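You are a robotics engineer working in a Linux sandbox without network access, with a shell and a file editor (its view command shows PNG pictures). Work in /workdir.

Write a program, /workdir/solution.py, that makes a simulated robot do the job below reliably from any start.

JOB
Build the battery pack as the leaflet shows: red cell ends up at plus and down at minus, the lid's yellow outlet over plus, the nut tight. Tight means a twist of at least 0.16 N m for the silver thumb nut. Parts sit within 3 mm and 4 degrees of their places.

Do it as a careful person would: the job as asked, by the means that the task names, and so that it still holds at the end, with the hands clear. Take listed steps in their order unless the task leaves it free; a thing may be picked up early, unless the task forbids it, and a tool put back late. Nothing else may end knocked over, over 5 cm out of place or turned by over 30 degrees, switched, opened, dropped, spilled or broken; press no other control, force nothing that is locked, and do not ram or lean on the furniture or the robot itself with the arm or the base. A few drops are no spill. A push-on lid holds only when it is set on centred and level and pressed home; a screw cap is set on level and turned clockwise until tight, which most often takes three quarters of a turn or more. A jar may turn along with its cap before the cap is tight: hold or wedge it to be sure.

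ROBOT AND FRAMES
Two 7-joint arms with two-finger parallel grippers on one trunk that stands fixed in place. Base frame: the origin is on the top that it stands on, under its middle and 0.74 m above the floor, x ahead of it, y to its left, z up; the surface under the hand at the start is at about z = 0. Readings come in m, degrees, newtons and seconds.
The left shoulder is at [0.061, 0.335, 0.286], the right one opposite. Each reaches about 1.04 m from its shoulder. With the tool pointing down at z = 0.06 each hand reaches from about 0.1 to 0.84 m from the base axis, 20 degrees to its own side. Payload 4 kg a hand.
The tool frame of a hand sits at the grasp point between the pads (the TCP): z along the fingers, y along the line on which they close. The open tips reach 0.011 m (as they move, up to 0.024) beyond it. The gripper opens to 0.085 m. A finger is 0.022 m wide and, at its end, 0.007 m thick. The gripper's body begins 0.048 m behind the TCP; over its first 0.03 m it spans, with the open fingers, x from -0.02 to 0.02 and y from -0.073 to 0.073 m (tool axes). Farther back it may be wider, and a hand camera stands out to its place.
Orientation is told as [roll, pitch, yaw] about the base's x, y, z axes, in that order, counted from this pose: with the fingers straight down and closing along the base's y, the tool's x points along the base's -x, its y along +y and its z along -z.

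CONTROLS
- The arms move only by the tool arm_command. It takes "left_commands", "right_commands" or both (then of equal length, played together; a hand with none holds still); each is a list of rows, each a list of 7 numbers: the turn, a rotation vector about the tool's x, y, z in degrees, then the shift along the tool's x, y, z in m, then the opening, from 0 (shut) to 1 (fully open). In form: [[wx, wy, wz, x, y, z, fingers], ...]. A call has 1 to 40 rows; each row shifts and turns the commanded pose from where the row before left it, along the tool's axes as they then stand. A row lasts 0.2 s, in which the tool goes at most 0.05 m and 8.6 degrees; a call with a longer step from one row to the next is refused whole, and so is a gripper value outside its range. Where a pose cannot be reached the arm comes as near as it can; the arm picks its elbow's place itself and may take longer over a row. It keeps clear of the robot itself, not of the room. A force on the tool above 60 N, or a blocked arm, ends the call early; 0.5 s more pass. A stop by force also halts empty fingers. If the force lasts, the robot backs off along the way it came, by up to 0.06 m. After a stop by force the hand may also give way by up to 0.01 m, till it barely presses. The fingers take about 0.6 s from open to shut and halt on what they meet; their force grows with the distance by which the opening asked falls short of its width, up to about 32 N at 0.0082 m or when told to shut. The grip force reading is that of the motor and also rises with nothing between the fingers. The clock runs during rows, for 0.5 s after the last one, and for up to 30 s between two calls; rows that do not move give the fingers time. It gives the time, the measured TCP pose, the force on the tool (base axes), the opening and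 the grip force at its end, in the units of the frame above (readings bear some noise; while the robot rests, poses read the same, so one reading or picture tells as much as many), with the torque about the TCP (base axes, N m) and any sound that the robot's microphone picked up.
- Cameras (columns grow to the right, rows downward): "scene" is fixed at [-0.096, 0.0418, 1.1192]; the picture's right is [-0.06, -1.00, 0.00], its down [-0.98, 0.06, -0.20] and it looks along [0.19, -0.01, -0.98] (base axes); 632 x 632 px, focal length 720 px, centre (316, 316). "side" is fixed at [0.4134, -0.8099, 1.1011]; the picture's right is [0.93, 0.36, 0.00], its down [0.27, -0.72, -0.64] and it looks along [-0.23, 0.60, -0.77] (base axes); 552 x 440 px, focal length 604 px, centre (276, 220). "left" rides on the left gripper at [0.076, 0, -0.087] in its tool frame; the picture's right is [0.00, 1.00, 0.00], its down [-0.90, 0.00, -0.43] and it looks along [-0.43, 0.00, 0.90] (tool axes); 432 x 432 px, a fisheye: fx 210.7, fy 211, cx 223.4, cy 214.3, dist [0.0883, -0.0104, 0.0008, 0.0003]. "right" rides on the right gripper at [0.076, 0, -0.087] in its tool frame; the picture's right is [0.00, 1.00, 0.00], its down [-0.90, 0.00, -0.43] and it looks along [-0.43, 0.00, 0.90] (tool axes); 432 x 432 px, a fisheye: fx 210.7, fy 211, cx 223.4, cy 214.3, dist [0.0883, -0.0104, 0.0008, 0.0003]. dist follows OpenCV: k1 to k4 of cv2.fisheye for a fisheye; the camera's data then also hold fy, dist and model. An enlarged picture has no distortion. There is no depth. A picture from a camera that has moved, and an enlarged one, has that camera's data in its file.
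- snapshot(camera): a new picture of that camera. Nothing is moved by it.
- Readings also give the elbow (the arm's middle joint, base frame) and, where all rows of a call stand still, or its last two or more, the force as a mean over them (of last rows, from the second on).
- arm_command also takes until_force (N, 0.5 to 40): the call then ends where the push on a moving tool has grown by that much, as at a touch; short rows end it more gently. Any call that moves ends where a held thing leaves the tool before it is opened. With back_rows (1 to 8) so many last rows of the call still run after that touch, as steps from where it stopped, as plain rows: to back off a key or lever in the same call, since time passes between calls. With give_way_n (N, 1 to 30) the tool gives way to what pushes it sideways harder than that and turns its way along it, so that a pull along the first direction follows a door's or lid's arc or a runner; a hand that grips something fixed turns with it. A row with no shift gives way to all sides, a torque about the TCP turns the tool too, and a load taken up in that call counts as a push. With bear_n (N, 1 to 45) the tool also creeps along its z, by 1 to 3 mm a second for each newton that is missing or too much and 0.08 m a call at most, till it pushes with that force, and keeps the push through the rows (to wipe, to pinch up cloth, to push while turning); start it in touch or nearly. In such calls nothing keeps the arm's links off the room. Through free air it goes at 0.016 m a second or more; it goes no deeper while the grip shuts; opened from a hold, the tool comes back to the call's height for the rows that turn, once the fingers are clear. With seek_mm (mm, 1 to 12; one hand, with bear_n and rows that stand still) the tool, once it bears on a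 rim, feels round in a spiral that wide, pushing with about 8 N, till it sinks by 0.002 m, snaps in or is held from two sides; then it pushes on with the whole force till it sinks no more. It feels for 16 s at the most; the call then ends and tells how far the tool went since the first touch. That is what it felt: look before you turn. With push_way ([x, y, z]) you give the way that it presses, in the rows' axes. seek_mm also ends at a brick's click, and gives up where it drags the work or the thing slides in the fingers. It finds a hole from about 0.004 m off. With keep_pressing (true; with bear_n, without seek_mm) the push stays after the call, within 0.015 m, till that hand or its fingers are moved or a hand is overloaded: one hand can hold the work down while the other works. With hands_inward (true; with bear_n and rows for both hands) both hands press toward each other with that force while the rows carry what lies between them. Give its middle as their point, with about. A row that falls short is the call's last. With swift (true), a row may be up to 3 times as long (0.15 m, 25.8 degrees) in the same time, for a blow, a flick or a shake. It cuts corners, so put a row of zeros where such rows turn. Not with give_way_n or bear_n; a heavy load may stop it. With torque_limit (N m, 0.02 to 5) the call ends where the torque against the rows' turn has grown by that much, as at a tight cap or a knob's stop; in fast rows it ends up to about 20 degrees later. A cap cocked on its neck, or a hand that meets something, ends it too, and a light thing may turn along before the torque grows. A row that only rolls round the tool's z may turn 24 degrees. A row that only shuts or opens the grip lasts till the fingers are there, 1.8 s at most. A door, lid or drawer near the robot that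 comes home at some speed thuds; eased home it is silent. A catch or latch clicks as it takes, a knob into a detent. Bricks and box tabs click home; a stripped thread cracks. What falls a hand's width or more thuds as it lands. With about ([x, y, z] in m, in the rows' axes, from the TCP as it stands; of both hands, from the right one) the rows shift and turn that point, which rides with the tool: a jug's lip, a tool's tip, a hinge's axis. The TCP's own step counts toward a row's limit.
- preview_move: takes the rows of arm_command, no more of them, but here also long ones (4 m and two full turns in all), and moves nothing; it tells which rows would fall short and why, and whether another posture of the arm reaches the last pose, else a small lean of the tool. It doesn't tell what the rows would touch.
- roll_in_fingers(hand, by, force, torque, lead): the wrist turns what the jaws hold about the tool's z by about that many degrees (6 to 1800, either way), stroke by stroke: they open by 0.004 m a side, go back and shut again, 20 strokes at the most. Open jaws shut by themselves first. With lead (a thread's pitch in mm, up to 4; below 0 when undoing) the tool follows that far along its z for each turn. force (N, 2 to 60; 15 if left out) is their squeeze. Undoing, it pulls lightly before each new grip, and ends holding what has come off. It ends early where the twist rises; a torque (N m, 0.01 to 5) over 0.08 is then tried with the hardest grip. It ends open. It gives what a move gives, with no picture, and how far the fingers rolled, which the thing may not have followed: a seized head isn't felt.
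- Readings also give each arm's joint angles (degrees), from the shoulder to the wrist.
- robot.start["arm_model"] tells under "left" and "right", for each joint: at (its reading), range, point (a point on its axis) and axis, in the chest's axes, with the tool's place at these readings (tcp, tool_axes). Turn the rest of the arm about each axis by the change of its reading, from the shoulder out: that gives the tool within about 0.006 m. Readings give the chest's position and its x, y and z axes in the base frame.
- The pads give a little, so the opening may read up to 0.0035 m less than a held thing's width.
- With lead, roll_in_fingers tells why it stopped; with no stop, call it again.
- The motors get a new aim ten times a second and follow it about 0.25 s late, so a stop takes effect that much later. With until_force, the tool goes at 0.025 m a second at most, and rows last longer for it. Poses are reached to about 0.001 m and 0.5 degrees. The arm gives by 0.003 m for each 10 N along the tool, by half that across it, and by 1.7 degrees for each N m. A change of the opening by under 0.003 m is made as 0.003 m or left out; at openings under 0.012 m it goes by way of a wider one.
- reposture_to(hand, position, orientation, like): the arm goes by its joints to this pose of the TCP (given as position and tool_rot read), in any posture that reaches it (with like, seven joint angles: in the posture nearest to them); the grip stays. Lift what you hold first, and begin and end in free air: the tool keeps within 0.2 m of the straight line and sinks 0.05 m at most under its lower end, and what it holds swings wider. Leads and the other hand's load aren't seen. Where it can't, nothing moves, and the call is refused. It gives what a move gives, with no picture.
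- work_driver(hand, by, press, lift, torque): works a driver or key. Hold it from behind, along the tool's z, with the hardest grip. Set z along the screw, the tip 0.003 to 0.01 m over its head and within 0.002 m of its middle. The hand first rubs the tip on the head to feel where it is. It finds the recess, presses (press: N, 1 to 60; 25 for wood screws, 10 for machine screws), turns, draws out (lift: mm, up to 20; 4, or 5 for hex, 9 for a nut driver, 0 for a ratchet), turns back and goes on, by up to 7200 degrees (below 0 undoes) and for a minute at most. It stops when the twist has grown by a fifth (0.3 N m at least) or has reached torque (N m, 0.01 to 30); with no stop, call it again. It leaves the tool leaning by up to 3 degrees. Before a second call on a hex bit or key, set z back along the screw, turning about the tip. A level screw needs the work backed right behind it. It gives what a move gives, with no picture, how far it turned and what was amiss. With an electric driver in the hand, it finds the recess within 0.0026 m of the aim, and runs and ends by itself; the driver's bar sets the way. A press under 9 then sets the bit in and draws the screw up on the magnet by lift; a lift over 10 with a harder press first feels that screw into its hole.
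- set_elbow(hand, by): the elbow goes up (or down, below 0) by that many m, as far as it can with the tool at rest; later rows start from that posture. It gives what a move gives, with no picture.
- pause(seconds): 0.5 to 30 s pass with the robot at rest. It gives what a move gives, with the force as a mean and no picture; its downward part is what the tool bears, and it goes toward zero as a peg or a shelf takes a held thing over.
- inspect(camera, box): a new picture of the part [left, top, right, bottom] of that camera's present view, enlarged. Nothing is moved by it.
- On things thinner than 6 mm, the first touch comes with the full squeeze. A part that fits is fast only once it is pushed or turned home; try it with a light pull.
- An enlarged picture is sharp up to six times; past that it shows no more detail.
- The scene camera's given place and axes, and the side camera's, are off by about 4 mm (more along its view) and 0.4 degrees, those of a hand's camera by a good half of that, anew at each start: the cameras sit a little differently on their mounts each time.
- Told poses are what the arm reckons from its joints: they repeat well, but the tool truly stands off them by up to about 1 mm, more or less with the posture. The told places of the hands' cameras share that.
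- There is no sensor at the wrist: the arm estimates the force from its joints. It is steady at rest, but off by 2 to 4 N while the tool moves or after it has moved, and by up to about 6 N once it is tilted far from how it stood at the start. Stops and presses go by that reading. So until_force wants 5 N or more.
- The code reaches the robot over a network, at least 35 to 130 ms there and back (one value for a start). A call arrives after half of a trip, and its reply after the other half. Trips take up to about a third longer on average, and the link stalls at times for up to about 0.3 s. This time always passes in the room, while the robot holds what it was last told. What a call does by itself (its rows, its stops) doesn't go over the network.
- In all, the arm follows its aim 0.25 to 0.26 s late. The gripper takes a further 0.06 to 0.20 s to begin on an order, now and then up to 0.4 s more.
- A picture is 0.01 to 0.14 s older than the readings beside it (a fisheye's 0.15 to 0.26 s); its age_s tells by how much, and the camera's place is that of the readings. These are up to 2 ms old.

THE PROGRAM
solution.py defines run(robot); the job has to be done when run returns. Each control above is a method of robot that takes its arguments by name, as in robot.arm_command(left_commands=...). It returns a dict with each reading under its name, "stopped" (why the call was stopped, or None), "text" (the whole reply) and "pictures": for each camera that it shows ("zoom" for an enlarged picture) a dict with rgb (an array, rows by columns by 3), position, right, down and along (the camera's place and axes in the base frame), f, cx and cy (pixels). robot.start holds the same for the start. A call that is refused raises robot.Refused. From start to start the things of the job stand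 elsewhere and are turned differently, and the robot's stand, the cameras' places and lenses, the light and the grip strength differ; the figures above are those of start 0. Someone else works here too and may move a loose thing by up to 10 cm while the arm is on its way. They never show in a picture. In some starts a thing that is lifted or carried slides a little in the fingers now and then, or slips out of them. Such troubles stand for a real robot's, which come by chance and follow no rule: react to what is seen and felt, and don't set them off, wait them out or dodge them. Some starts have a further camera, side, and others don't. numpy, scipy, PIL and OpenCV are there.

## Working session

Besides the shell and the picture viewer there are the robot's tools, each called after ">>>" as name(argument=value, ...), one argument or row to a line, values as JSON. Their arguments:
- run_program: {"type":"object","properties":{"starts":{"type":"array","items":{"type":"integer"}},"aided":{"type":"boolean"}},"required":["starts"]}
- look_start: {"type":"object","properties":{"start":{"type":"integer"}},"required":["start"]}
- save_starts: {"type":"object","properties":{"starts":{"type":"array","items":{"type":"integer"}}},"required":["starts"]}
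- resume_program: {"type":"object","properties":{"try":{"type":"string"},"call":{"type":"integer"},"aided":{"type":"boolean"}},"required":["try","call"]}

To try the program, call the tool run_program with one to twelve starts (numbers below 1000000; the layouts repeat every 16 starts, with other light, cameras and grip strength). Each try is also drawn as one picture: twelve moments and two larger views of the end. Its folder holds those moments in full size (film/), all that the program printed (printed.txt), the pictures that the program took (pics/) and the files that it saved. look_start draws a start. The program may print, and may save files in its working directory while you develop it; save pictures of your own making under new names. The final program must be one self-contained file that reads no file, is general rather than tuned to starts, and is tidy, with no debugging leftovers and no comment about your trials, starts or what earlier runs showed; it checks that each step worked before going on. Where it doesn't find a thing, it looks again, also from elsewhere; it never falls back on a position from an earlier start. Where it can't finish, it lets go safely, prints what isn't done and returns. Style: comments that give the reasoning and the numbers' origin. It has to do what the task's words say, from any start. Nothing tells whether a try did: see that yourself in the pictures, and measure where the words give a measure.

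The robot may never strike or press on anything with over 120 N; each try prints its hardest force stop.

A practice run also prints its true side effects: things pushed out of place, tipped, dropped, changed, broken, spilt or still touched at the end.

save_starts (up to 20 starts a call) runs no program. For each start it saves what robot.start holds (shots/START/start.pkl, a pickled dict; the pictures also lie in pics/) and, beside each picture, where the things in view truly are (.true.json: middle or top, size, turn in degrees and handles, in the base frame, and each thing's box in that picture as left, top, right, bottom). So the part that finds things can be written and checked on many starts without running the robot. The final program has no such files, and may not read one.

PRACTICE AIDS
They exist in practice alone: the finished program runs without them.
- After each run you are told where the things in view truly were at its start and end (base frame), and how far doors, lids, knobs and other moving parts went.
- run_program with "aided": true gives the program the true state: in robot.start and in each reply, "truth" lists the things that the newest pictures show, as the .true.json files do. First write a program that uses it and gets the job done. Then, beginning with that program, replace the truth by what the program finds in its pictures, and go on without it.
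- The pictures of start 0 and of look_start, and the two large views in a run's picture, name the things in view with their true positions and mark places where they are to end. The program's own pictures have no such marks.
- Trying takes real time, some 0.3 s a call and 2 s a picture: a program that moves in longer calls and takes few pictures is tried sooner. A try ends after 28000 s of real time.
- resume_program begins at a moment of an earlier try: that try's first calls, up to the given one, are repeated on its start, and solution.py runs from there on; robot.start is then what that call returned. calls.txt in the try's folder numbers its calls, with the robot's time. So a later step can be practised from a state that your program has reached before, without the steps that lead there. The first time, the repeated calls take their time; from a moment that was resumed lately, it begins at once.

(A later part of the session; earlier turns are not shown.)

View /workdir/view/a.png

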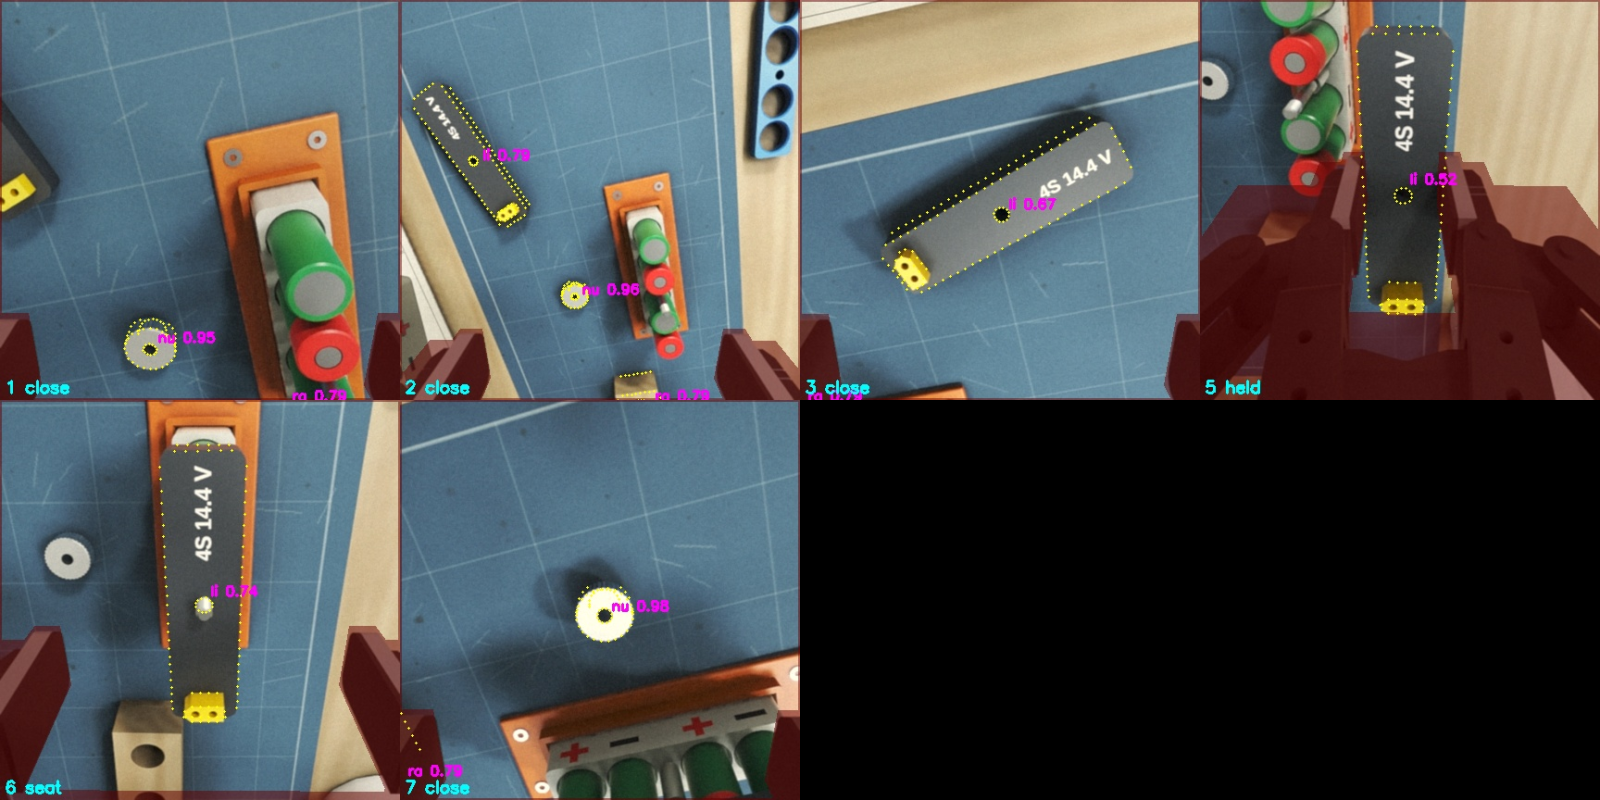

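```bash
cd /workdir; ls; ls dev dev/src; cp -r dev/src dev/src_v6; wc -l dev/src/*
```

```text
dev
pics
runs
shots
solution.py
start0
view
dev:
__pycache__
build.sh
col.py
debug.py
ed.py
g3.py
geo.py
geo2.py
kin.py
mc.py
mc2.sh
mcd.py
mcl.py
mcl2.sh
n1.py
n2.py
n3.py
n4.py
nh.sh
notight.py
p1.py
p2.py
p3.py
pk.py
prog.py
q1.py
q2.py
q3.py
q4.py
r1.py
r10.py
r11.py
r12.py
r13.py
r14.py
r15.py
r16.py
r17.py
r18.py
r19.py
r2.py
r20.py
r21.py
r22.py
r23.py
r24.py
r3.py
r4.py
r5.py
r6.py
r7.py
r8.py
r9.py
res.py
res2.py
s1.py
sheet.py
short.py
src
src_v1
src_v2
src_v3
src_v4
src_v5
t1.py
t2.py
t3.py
t4.py
t5.py
t6.py
t7.py
u1.py
u2.py
vl.py
vs.py
w1.py
w2.py
x_base.py
x_drop.py
x_helper.py
x_n1.py
x_n2.py
x_nut.py
x_perch.py
x_perch2.py
x_perch3.py
x_rp.py
x_rp2.py
x_rp3.py
xlib.py

dev/src:
00_head.py
10_models.py
20_vision.py
30_arm.py
40_bench.py
50_plan.py
60_job.py
    86 dev/src/00_head.py
   235 dev/src/10_models.py
   440 dev/src/20_vision.py
   396 dev/src/30_arm.py
   136 dev/src/40_bench.py
   276 dev/src/50_plan.py
   530 dev/src/60_job.py
  2099 total
```

```bash
cd /workdir; cat dev/src/60_job.py
```

```text
# ----------------------------------------------------------------------- job

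PROOF = 0.2         # N m; a quarter more than the 0.16 that count as tight
TOLERANCE = 0.003   # of a part's place, as the job gives it; heights are seen to about 1.5 mm
MOST_STEPS = 60     # a smooth run takes 10
MOST_SEARCHES = 3   # of the whole table in vain, each from other sides
MOST_KNOCKS = 3     # of an arm against something that it does not know of
HALF_TURN = pose(rotation=turn(Z, 180))


def extent(model):
    """Half the side of a picture that shows all of the model."""
    return 0.012 + (model.high - model.low).max() / 2


def snuggest(view, guesses, doubt, axes=np.eye(3)):
    """The best of the fits that start from these guesses."""
    fits = [fit(guess, [view], doubt, axes, reach=0.002)[0] for guess in guesses]
    return max(fits, key=lambda thing: snugness(view, thing))


def refined(view, part):
    """The resting part's pose to a fraction of a millimetre."""
    play = 0.7 * (part.floor > 0)   # a cell can lean a little in its hole
    guesses = [part]
    if part.model is LID and part.up[2] < -0.9:   # with its outlet underneath, only its slope tells its ends apart
        guesses.append(dataclasses.replace(part, pose=nudged(part.pose, np.r_[0, 0, 0, 0, 0, 180])))
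    level = snuggest(view, guesses, (0.003, 0.003, 0.0002, play, play, 5))
    if part.floor > 0 or part.model is NUT:   # one picture of a disc fits a second, leaning pose as well
        return level
    # It may be propped on something; a freer fit is always a little snugger, so it has to be far better.
    guesses = [search(view, part, np.array([0.004, 0.004, 0, 12, 12, 12]) * scale, grounded=True) for scale in (1, 2.5)]
    propped = snuggest(view, guesses, (0.002, 0.002, 0.002, 3, 3, 3))
    return propped if snugness(view, propped) > 1.7 * snugness(view, level) else level


def as_resting(views, part):
    """The way of resting on the part's support that agrees best with views from different sides."""
    model, pixel = part.model, views[0].project(part.place)[0]
    support = part.place[2] - min(model.rests, key=lambda rest: abs(rest[0][2] - part.up[2]))[1]
    trials = [search(views[0], Thing(model, pose(views[0].at_height(pixel, support + height), resting(up))),
                     (0.004, 0.004, 0, 0, 0, 180 * (abs(up[2]) < 1))) for up, height in model.rests]
    # A wrong way matches by 0.4 or less in one view; where all do, it is hidden in that one.
    return max([part, *trials], key=lambda trial: max(0.45, min(view.match(trial) for view in views)))


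def as_held(view, load, tool):
    """The load as it now sits in the fingers; it can slide along the pads and pivot between them."""
    axes, model = tool[:3, :3], load.model
    before = Thing(model, tool @ load.pose)
    kept, _ = fit(before, [view], (0.001, 0.0005, 0.0002, 0.3, 0.3, 0.3), axes, reach=0.002)
    guesses = [before] + [search(view, before, (slide, 0, slide, 0, 2000 * slide, 0), axes)
                          for slide in (0.0015, 0.003, 0.005, 0.008, 0.012)]
    slid = [fit(guess, [view], (0.004, 0.0005, 0.004, 0.4, 6, 0.4), axes)[0] for guess in guesses]
    # One picture tells depth and tilt less well than they were known on the
    # table, so these are kept unless a change fits plainly better.
    held = max([kept, *slid], key=lambda thing: snugness(view, thing) * (1.2 if thing is kept else 1))
    if view.match(held) < 0.5 * model.least:
        return None
    if model.is_round:   # it keeps its roll, which the fit has lost
        held.pose = pose(held.place, swing(before.pose[:3, 2], held.pose[:3, 2]) @ before.pose[:3, :3])
    return Thing(model, inv(tool) @ held.pose)


def height_over_seat(view, seat, shell):
    """How far the part's higher end stands above its seat, or None if none is there the right way round."""
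    expected, axes = seated_at(seat, shell), shell.pose[:3, :3]
    if seat.model is SPACER:   # the cells stand 11 mm out of it
        rim = (CELL_RADIUS + 0.001) * around(16)
        for x in HOLES:
            view.hide(carried(shell.pose, np.vstack([rim + [x, 0, z] for z in (0.033, 0.044)])))
    play = 0 if seat.model.is_round else 1   # a bar can rock and turn a little on the post
    guesses = expected, search(view, expected, (0.0003, 0.0003, 0.003, 0, 2 * play, play), axes)
    found = snuggest(view, guesses, (0.0003, 0.0003, 0.002, 1, 1 + play, 1), axes)
    if view.match(found) < 0.45 * seat.model.least or apart(found.pose, expected.pose) > 0.002:
        return None
    return (spine(found) - spine(expected))[:, 2].max() if play else found.place[2] - expected.place[2]


def plus_lead(view, shell):
    """By how much the red plus signs agree better with this pose of the shell than with it turned round."""
    side = carried(inv(shell), view.eye)[1]
    if abs(side) < 0.04:   # the signs are on the long faces
        return 0
    marks = np.array([(x + dx, np.sign(side) * BAR_HALF_WIDTH, z)
                      for x in HOLES[::2] for dx in (-0.002, 0, 0.002) for z in (-0.008, -0.010, -0.012)])
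    return view.colour("red", carried(shell, marks)) - view.colour("red", carried(shell, marks * [-1, 1, 1]))


class Job:
    def __init__(self, robot):
        self.rig, self.bench = Rig(robot), Bench()
        self.arm = None        # the one at work
        self.is_tight = False

    # Getting about.

    def workers(self):
        """The arms that can reach round the shell, the nearest first."""
        if not self.bench.shell:
            return self.rig.arms
        reach = {arm: norm(arm.shoulder - self.bench.shell.place) for arm in self.rig.arms}
        return sorted((arm for arm in reach if reach[arm] <= max(0.68, min(reach.values()))), key=reach.get)

    def calibrated(self):
        return [arm for arm in self.rig.arms if arm.shell]

    def park(self, arm, shunned):
        """Takes the hand up and to the side that is away from the shunned point."""
        away = 45 * np.sign(arm.shoulder[1] - shunned[1])
        goal = tool_pose(arm.shoulder + turn(Z, away) @ [0.33, 0, 0.07], away + 180)
        if apart(arm.aim, goal) > 0.01:
            arm.travel(goal, self.bench.room())

    def park_both(self):
        """Clears the cameras' view of the work."""
        for arm in self.rig.arms * 2:   # one may have to wait for the other
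            self.park(arm, self.bench.shell.place if self.bench.shell else np.zeros(3))

    def use(self, arm):
        for other in self.rig.arms:
            if other is not arm:
                self.park(other, arm.shoulder)
        self.arm = arm

    def go_over(self, goal):
        room = self.bench.room()
        if not self.arm.travel(self.arm.hover(goal, room, self.arm.outline()), room):
            raise Setback(f"the {self.arm.side} arm found no way to its goal")

    # Looking.

    def look_down(self, point, distance, half, yaw):
        """A view by the empty hand from above the point, as near the given yaw as is easy."""
        arm, room = self.arm, self.bench.room()
        if arm.opening < FULL_OPENING:
            arm.rise(room)
            arm.set_fingers(FULL_OPENING)

        def cost(tool):
            return (arm.strain(tool) + abs(wrapped(yaw_of(tool) - yaw)) / 30
                    + angle(tool[:3, 2], -Z) / 5 + 30 * tool[2, 3])

        tools = (arm.hover(tool, room, arm.outline()) for tool in sorted(aimed_at(point, distance, arm, yaw), key=cost))
        tools = itertools.islice((tool for tool in tools if arm.fits(tool, room, arm.outline())), 48)
        for tool in sorted(tools, key=cost)[:12]:
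            if arm.travel(tool, room):
                return arm.camera.look(point, half)
        return None

    def views(self):
        """Views of the work area, ever more thorough: by the fixed cameras, then by hand from two sides."""
        shell, latest = self.bench.shell, (self.arm or self.rig.arms[0]).aim[:3, 3]
        if not shell:
            yield from (camera.look_wide() for camera in self.rig.cameras)
        self.park_both()
        middle, span = (shell.place * [1, 1, 0], self.bench.breadth() - 0.2) if shell else (0.28 * X, 0.7)
        for camera in self.rig.cameras:
            for dy in (-0.19, 0.19, -0.55, 0.55)[:2 if span < 0.4 else 4]:
                yield camera.look(middle + [0.03, dy, 0], 0.27)
        spots = [middle + [dx, dy, 0] for dx in (-0.11, 0.11) for dy in np.arange(-span, span + 0.1, 0.2)]
        spins = np.array([0, 100]) - 70 * self.bench.vain_searches
        for spin, spot in itertools.product(spins, sorted(spots, key=lambda p: norm(p - latest))):
            self.use(min(self.workers(), key=lambda arm: abs(norm((spot - arm.shoulder)[:2]) - 0.4)))
            yield self.look_down(spot, 0.3, 0.18, bearing(spot - self.arm.shoulder) + 180 + spin)

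    def survey(self, is_enough):
        for view in filter(None, self.views()):
            self.bench.note(view)
            if is_enough():
                return

    def lost(self, model):
        self.bench.vain_searches += 1
        return Setback(f"the {model.name} is nowhere to be seen")

    def find_shell(self):
        for view in filter(None, self.views()):
            found = detect(view, SHELL)
            if found and found[0].match > SHELL.least:
                self.bench.shell = shell = found[0]
                break
        else:
            raise self.lost(SHELL)
        self.park_both()
        for camera in self.rig.cameras:
            view = camera.look(shell.place, 0.12)
            for found in detect(view, SHELL)[:1] if view else []:
                if found.match > SHELL.least:
                    camera.gains = view.balance(found)
            if not self.bench.leaflets:
                self.bench.note_leaflets(camera.look_wide())
        self.survey(self.bench.is_complete)

    def calibrate(self, arm):
        """Measures the shell from all sides, and with it the camera's mount, and reads the signs.

        Opposite views cancel the mount's sideways error; two heights tell its
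        tilt from its shift.
        """
        self.use(arm)
        shell, views, guides = self.bench.shell, [], []
        row = bearing(shell.pose[:3, 0])
        for quarter in sorted(range(4), key=lambda k: arm.twist(tool_pose(shell.place, row + 90 * k))):
            view = self.look_down(shell.place, 0.09 if quarter % 2 else 0.17, 0.08, row + 90 * quarter)
            for found in detect(view, SHELL, expected=[shell.place], most=2)[:1] if view else []:
                if found.match > SHELL.least:
                    views.append(view)
                    guides.append(found.pose if found.pose[:3, 0] @ shell.pose[:3, 0] > 0 else found.pose @ HALF_TURN)
        lead = sum(plus_lead(view, guide) for view, guide in zip(views, guides))
        if len(views) < 3 or abs(lead) < 0.15:
            raise Setback(f"the {arm.side} camera did not show the shell and its signs clearly")
        shell, mount = fit(Thing(SHELL, guides[0]), views, (0.01, 0.01, 0, 0, 0, 3),
                           mount_doubt=(0.002, 0.002, 0.002, 0.3, 0.3, 0.3), guides=guides)
        arm.camera.mount, arm.camera.gains = mount, views[0].balance(Thing(SHELL, guides[0]))
        arm.shell = self.bench.shell = Thing(SHELL, shell.pose if lead > 0 else shell.pose @ HALF_TURN)

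    def look_closely(self, part, yaw):
        """The part as the hand sees it from close by; it is followed if it has been moved."""
        bench, model, has_looked = self.bench, part.model, False
        for distance, half, spin in ((0.1, 0.085, 0), (0.2, 0.16, 0), (0.1, 0.085, 90), (0.1, 0.085, -90)):
            view = self.look_down(part.place, distance, half, yaw + spin)
            if view is None:
                continue
            has_looked, seen = True, [thing for thing in bench.note(view, close=True) if thing.model is model]
            if seen:
                nearest = min(seen, key=lambda thing: apart(thing.pose, part.pose) - 0.1 * thing.match)
                if half < 0.1 and apart(nearest.pose, part.pose) < 0.03:
                    if model is NUT:   # from one side it looks much the same upside down or leaning
                        other = self.look_down(nearest.place, distance, half, yaw_of(self.arm.aim) + 150)
                        nearest.pose = as_resting([view, other or view], nearest).pose
                    nearest.pose = refined(view, nearest).pose
                    return nearest
                part = nearest
        if not has_looked:   # the last look before the grip will have to do
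            return part
        bench.forget(part)
        bench.mirages.append(part)
        raise Setback(f"no {model.name} is where one seemed to be")

    def heights(self, seats):
        """How high the parts that show at these seats stand over them."""
        self.use(self.arm if self.arm.shell else self.calibrated()[0])
        arm = self.arm
        middle = carried(arm.shell.pose, np.mean([seat.place for seat in seats], axis=0))
        view = self.look_down(middle, 0.05, 0.075, yaw_of(arm.aim))
        if view is None:
            raise Setback("the pack could not be looked at")
        heights = {seat: height_over_seat(view, seat, arm.shell) for seat in seats}
        return {seat: height for seat, height in heights.items() if height is not None}

    def review(self, seats):
        """Looks at the pack, notes which of these seats are filled, and returns how high their parts stand."""
        heights = self.heights(seats)
        if heights.get(SPACER_SEAT, 0) > 0.002:   # askew by 2.5 degrees or more
            self.level_spacer()
            heights = self.heights(seats)
        heights = {seat: height for seat, height in heights.items()   # the post's tip is 8 mm over the lid
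                   if -TOLERANCE < height < TOLERANCE + 0.008 * (seat is NUT_SEAT)}
        if any(seat not in self.bench.filled for seat in heights):
            self.bench.stalls = self.bench.vain_searches = 0
        self.bench.filled = [seat for seat in self.bench.filled if seat not in seats] + list(heights)
        return heights

    # Handling.

    def choose(self, model):
        """A plan for the next part of this kind, made from a close look by the arm that carries it out."""
        bench = self.bench
        if not bench.candidates(model):
            self.survey(lambda: bench.candidates(model))
        prices = {arm: 2 * (arm is not self.arm) + bench.whim() for arm in self.rig.arms}
        options = [(part, next(plans(part, prices, bench), None)) for part in bench.candidates(model)]
        # A part in the shell blocks a seat, and one that stands free is the most easily upset.
        options.sort(key=lambda pair: (not inside(bench.shell, pair[0].place),
                                       pair[1].moves_left if pair[1] else np.inf, pair[0].floor))
        for part, rough in options:
            untried = dict(prices)
            arm = rough.arm if rough else min(prices, key=lambda a: norm(a.shoulder - part.place))
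            while arm:
                self.use(arm)
                part = self.look_closely(part, yaw_of(rough.tool if rough else arm.aim))
                if model is NUT and part.up[2] > -0.9 and apart(part.pose, bench.shell.pose) < 0.012:
                    raise Setback("the nut is on the post already")   # if it is fast, it would lift the pack
                for plan in itertools.islice(plans(part, {arm: untried.pop(arm)}, bench), 30):
                    if is_feasible(plan, bench):
                        return plan
                rough = next(plans(part, untried, bench), None)
                arm = rough and rough.arm
            if part.floor < 0:
                self.drag(part)
                raise Setback(f"the {model.name} could not be taken where it lay")
        raise Setback(f"no {model.name} can be taken") if options else self.lost(model)

    def drag(self, part):
        """Draws a part that is hemmed in, or too near a shoulder, into the open."""
        options = [option for arm in self.rig.arms for option in drags(part, arm, self.bench) if option[0] < 100]
        if not options:
            return
        _, arm, start, shift = min(options, key=lambda option: option[0])
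        self.use(arm)
        arm.set_fingers(0)
        self.go_over(start)
        if arm.lower(shifted(start, -0.004 * Z)):
            arm.press(straight(arm.aim, shifted(arm.aim, shift), 0.005))
            part.pose = shifted(part.pose, shift)

    def descend(self, plan, height):
        """Lowers the open hand to this height over its grip."""
        arm, goal = plan.arm, shifted(plan.tool, height * Z)
        if arm.lower(goal) and arm.tool[2, 3] > goal[2, 3] + 0.003:
            self.bench.baulked.append(plan.tool)
            raise Setback(f"the hand met something at the {plan.part.model.name}")

    def pick(self, plan):
        arm, part, name = plan.arm, plan.part, plan.part.model.name
        arm.set_fingers(plan.opening)
        self.go_over(plan.tool)
        self.bench.forget(part)   # from here on it is either taken or has to be sought anew
        # A last look from just above tells whether it still lies there.
        self.descend(plan, 0.03)
        arm.move([arm.aim])
        view = arm.camera.look(part.place, extent(part.model))
        if view:
            seen = search(view, part, (0.002, 0.002, 0, 0, 0, 2))
            if seen.match < 0.6 * part.model.least or apart(seen.pose, part.pose) > 0.004:
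                raise Setback(f"the {name} is no longer where it was")
        self.descend(plan, 0)
        if not arm.grip(plan.width):
            raise Setback(f"the fingers did not close on the {name}")
        # The pads square and centre the part; only its place along them depends on where the hand stopped.
        arm.load = plan.load
        arm.load.place[::2] = carried(inv(arm.tool), part.place)[::2]
        arm.rise(self.bench.room())

    def measure_load(self, goal):
        """Measures the load on the way to the goal, where bare table lies behind it in the picture."""
        arm, room = self.arm, self.bench.room()
        above = arm.hover(goal, room, arm.outline())
        eye, points = carried(above, arm.camera.frame[:3, 3]), spine(Thing(arm.load.model, above @ arm.load.pose))
        behind = eye + (points - eye) * np.minimum((eye[2] - 0.02) / np.maximum(eye[2] - points[:, 2:], 0.01), 3)
        offsets = [radius * way for radius in (0.05, 0.08) for way in around(8)]
        offsets.sort(key=lambda offset: arm.strain(shifted(above, offset)) + 30 * norm(offset)
                     - 200 * min(room.distance(behind + offset).min(), 0.03))
        for offset in offsets[:4]:
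            if arm.travel(arm.hover(shifted(above, offset), room, arm.outline()), room):
                view = arm.camera.look(carried(arm.tool, arm.load.place), extent(arm.load.model))
                load = view and as_held(view, arm.load, arm.tool)
                if load:
                    arm.load = load
                    return True
        return False

    def adapted(self, plan, may_seat):
        """The plan with the best ending for the load as it now sits in the fingers."""
        arm, bench = plan.arm, self.bench
        room, load = bench.room(), arm.load
        spots = free_spots(arm, bench, room, load.model)
        options = [plan] * (may_seat and not plan.moves_left)
        options += [dataclasses.replace(plan, up=up, moves_left=1) for up in (plan.up, plan.part.up)]
        for option in options:
            found = endings(option, load, bench, room, spots, 12)
            if option.moves_left:
                found.sort(key=lambda ending: outlook(ending, load, self.calibrated(), bench))
            for ending in found:
                if arm.way_to(arm.hover(ending.release(load), room, arm.outline()), room, arm.outline()):
                    return ending
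        raise Setback(f"there is no place to put the {load.model.name}")

    def set_in(self, plan):
        """Lowers the load to its place; tells whether it went far enough down to be let go."""
        arm, goal = plan.arm, plan.release(plan.arm.load)
        self.go_over(goal)
        arm.lower(shifted(goal, -0.008 * Z))
        if plan.seat and arm.tool[2, 3] > goal[2, 3] + 0.003:   # on a rim: feel for the hole
            arm.press([arm.aim] * 2, seek_mm=3)
        height = arm.tool[2, 3] - goal[2, 3]
        if plan.seat is NUT_SEAT:   # upside down it finds no thread and sinks further
            return -0.005 < height < 0.003
        # A part that is nearly in may have slid in the fingers, and one that sticks would lift the pack.
        return height < 0.008

    def level_spacer(self):
        """Pushes each end of the spacer down to its height, with the fingertips astride the outer cell."""
        arm, width = self.arm, 2 * CELL_RADIUS + 0.003
        row = bearing(arm.shell.pose[:3, 0])
        arm.set_fingers(width)
        for x in (HOLES[0], HOLES[-1]):
            # The tips' edges are rounded, so they go 1 mm lower than the spacer's top.
            place = carried(arm.shell.pose, SPACER_SEAT.place + [x, 0, SPACER.high[2] + tip_length(width) - 0.001])
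            tool = min((tool_pose(place, row + side) for side in (0, 180)), key=arm.strain)
            self.go_over(tool)
            arm.lower(tool)

    def move_part(self, model):
        """Takes one part to its seat, or to a free spot from which it can be taken better."""
        plan = self.choose(model)
        self.pick(plan)
        arm, bench = plan.arm, self.bench
        for attempt in range(5):
            measured = self.measure_load(plan.release(arm.load))
            plan = self.adapted(plan, may_seat=measured and attempt < 3)
            if self.set_in(plan):
                break
            arm.rise(bench.room())
        else:
            raise Setback(f"the {model.name} would not go down")
        if plan.seat is NUT_SEAT:
            self.start_thread()
        part = Thing(model, arm.tool @ arm.load.pose)
        arm.set_fingers(plan.opening)
        if not plan.seat:
            bench.loose.append(part)
        elif not self.review([plan.seat]):
            raise Setback(f"the {model.name} is not in its seat")

    # The nut.

    def start_thread(self):
        """Turns the held nut clockwise about the post, by enough for it to stay on.

        The push keeps it on the thread, and is too light to make it slide in weak pads.
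        """
        post, aim = pose(self.arm.shell.place), self.arm.aim
        self.arm.press([post @ pose(rotation=turn(Z, -a)) @ inv(post) @ aim for a in range(8, 160, 8)], force=6)

    def turn_nut(self, height, degrees, torque):
        """Rolls the nut, which stands so high over its seat; tells whether the twist rose to the torque."""
        arm, width = self.arm, 2 * NUT.high[0]
        # The tips reach 6 mm below the disc's middle, which leaves 4.5 mm to the lid.
        place = carried(arm.shell.pose, NUT_SEAT.place) + (height + tip_length(width) - 0.006) * Z
        arm.set_fingers(width + 2 * SIDE_GAP)
        if norm(arm.aim[:3, 3] - place) < 0.008:
            arm.move(straight(arm.aim, tool_pose(place, yaw_of(arm.aim))))
        else:
            grip = tool_pose(place, bearing(place - arm.shoulder) + 180 + 60)
            self.go_over(grip)
            if arm.lower(grip):
                raise Setback("the hand met something at the nut")
        stopped = self.rig.call("roll_in_fingers", hand=arm.side, by=degrees, force=60, torque=torque,
                                lead=np.copysign(1000 * PITCH, degrees))
        arm.aim = arm.tool
        return stopped is not None and "twist" in stopped

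    def nut_height(self):
        height = self.review([NUT_SEAT]).get(NUT_SEAT)
        if height is None:
            raise Setback("the nut is not on the post")
        return max(height, 0)

    def tighten(self):
        """Runs the nut down, in two goes or more, and pulls it tight."""
        before = self.nut_height()
        is_stiff = self.turn_nut(before, 1260, PROOF)
        height = self.nut_height()
        if not is_stiff:
            if height > before - PITCH:
                raise Setback("the nut does not go down")
        elif height > TOLERANCE:   # it may be cross-threaded: back to the thread's start
            self.turn_nut(height, -360 * max(1, (THREAD - height) / PITCH), 1)
            raise Setback("the nut stopped short of the lid")
        else:
            # The wrist feels the twist somewhat early, so it is asked for about twice what is
            # needed. Weak pads slip before that; the proof shows that the nut bears enough.
            for torque in (0.3, 0.3, 0.3):
                self.turn_nut(0, 60, torque)
            if not self.turn_nut(0, 60, PROOF):
                raise Setback("the nut does not bear the twist")
            self.is_tight = self.nut_height() < TOLERANCE

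    # The whole.

    def let_go(self):
        """Opens the hand, after lowering what it holds onto whatever is below, and lifts it clear."""
        arm = self.arm
        if arm is None:
            return
        if arm.load:
            arm.lower(shifted(arm.aim, -(lowest(arm.aim, arm.outline()) + 0.003) * Z))
        if arm.ordered == 0:
            arm.set_fingers(max(arm.opening, arm.reading("grip_width")) + 2 * SIDE_GAP)
        arm.rise(self.bench.room())

    def take_stock(self):
        """After a setback a part may have fallen anywhere, also into its seat."""
        if self.calibrated():
            self.review(self.bench.open_seats(self.bench.due()) or [NUT_SEAT])
            self.survey(self.bench.is_complete)

    def step(self):
        if self.bench.shell is None:
            return self.find_shell()
        # Both arms have to measure the shell while its holes still show.
        for arm in self.workers()[::-1]:
            if not arm.shell and not self.bench.filled:
                return self.calibrate(arm)
        self.bench.stalls += 1
        return self.move_part(self.bench.due()) if self.bench.due() else self.tighten()

    def is_hopeless(self):
        knocks = sum(len(arm.dead_ends) for arm in self.rig.arms)
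        return self.bench.vain_searches >= MOST_SEARCHES or knocks >= MOST_KNOCKS

    def undone(self):
        missing = [f"{len(self.bench.open_seats(model))} x {model.name} not in place"
                   for model in PARTS if self.bench.open_seats(model)]
        return missing + ["the nut not tightened"] * (not self.is_tight)


def attempt(robot, action):
    """Tells whether the action went through."""
    try:
        action()
    except (Setback, robot.Refused) as setback:
        print(f"Setback: {setback}")
        return False
    return True


def run(robot):
    job = Job(robot)
    for _ in range(MOST_STEPS):
        if not attempt(robot, job.step):
            attempt(robot, job.let_go)
            attempt(robot, job.take_stock)
        if job.is_tight or job.is_hopeless():
            break
    attempt(robot, job.let_go)
    attempt(robot, job.park_both)
    print("Not done: " + "; ".join(job.undone()) if job.undone() else "The pack is built and the nut is tight.")
```

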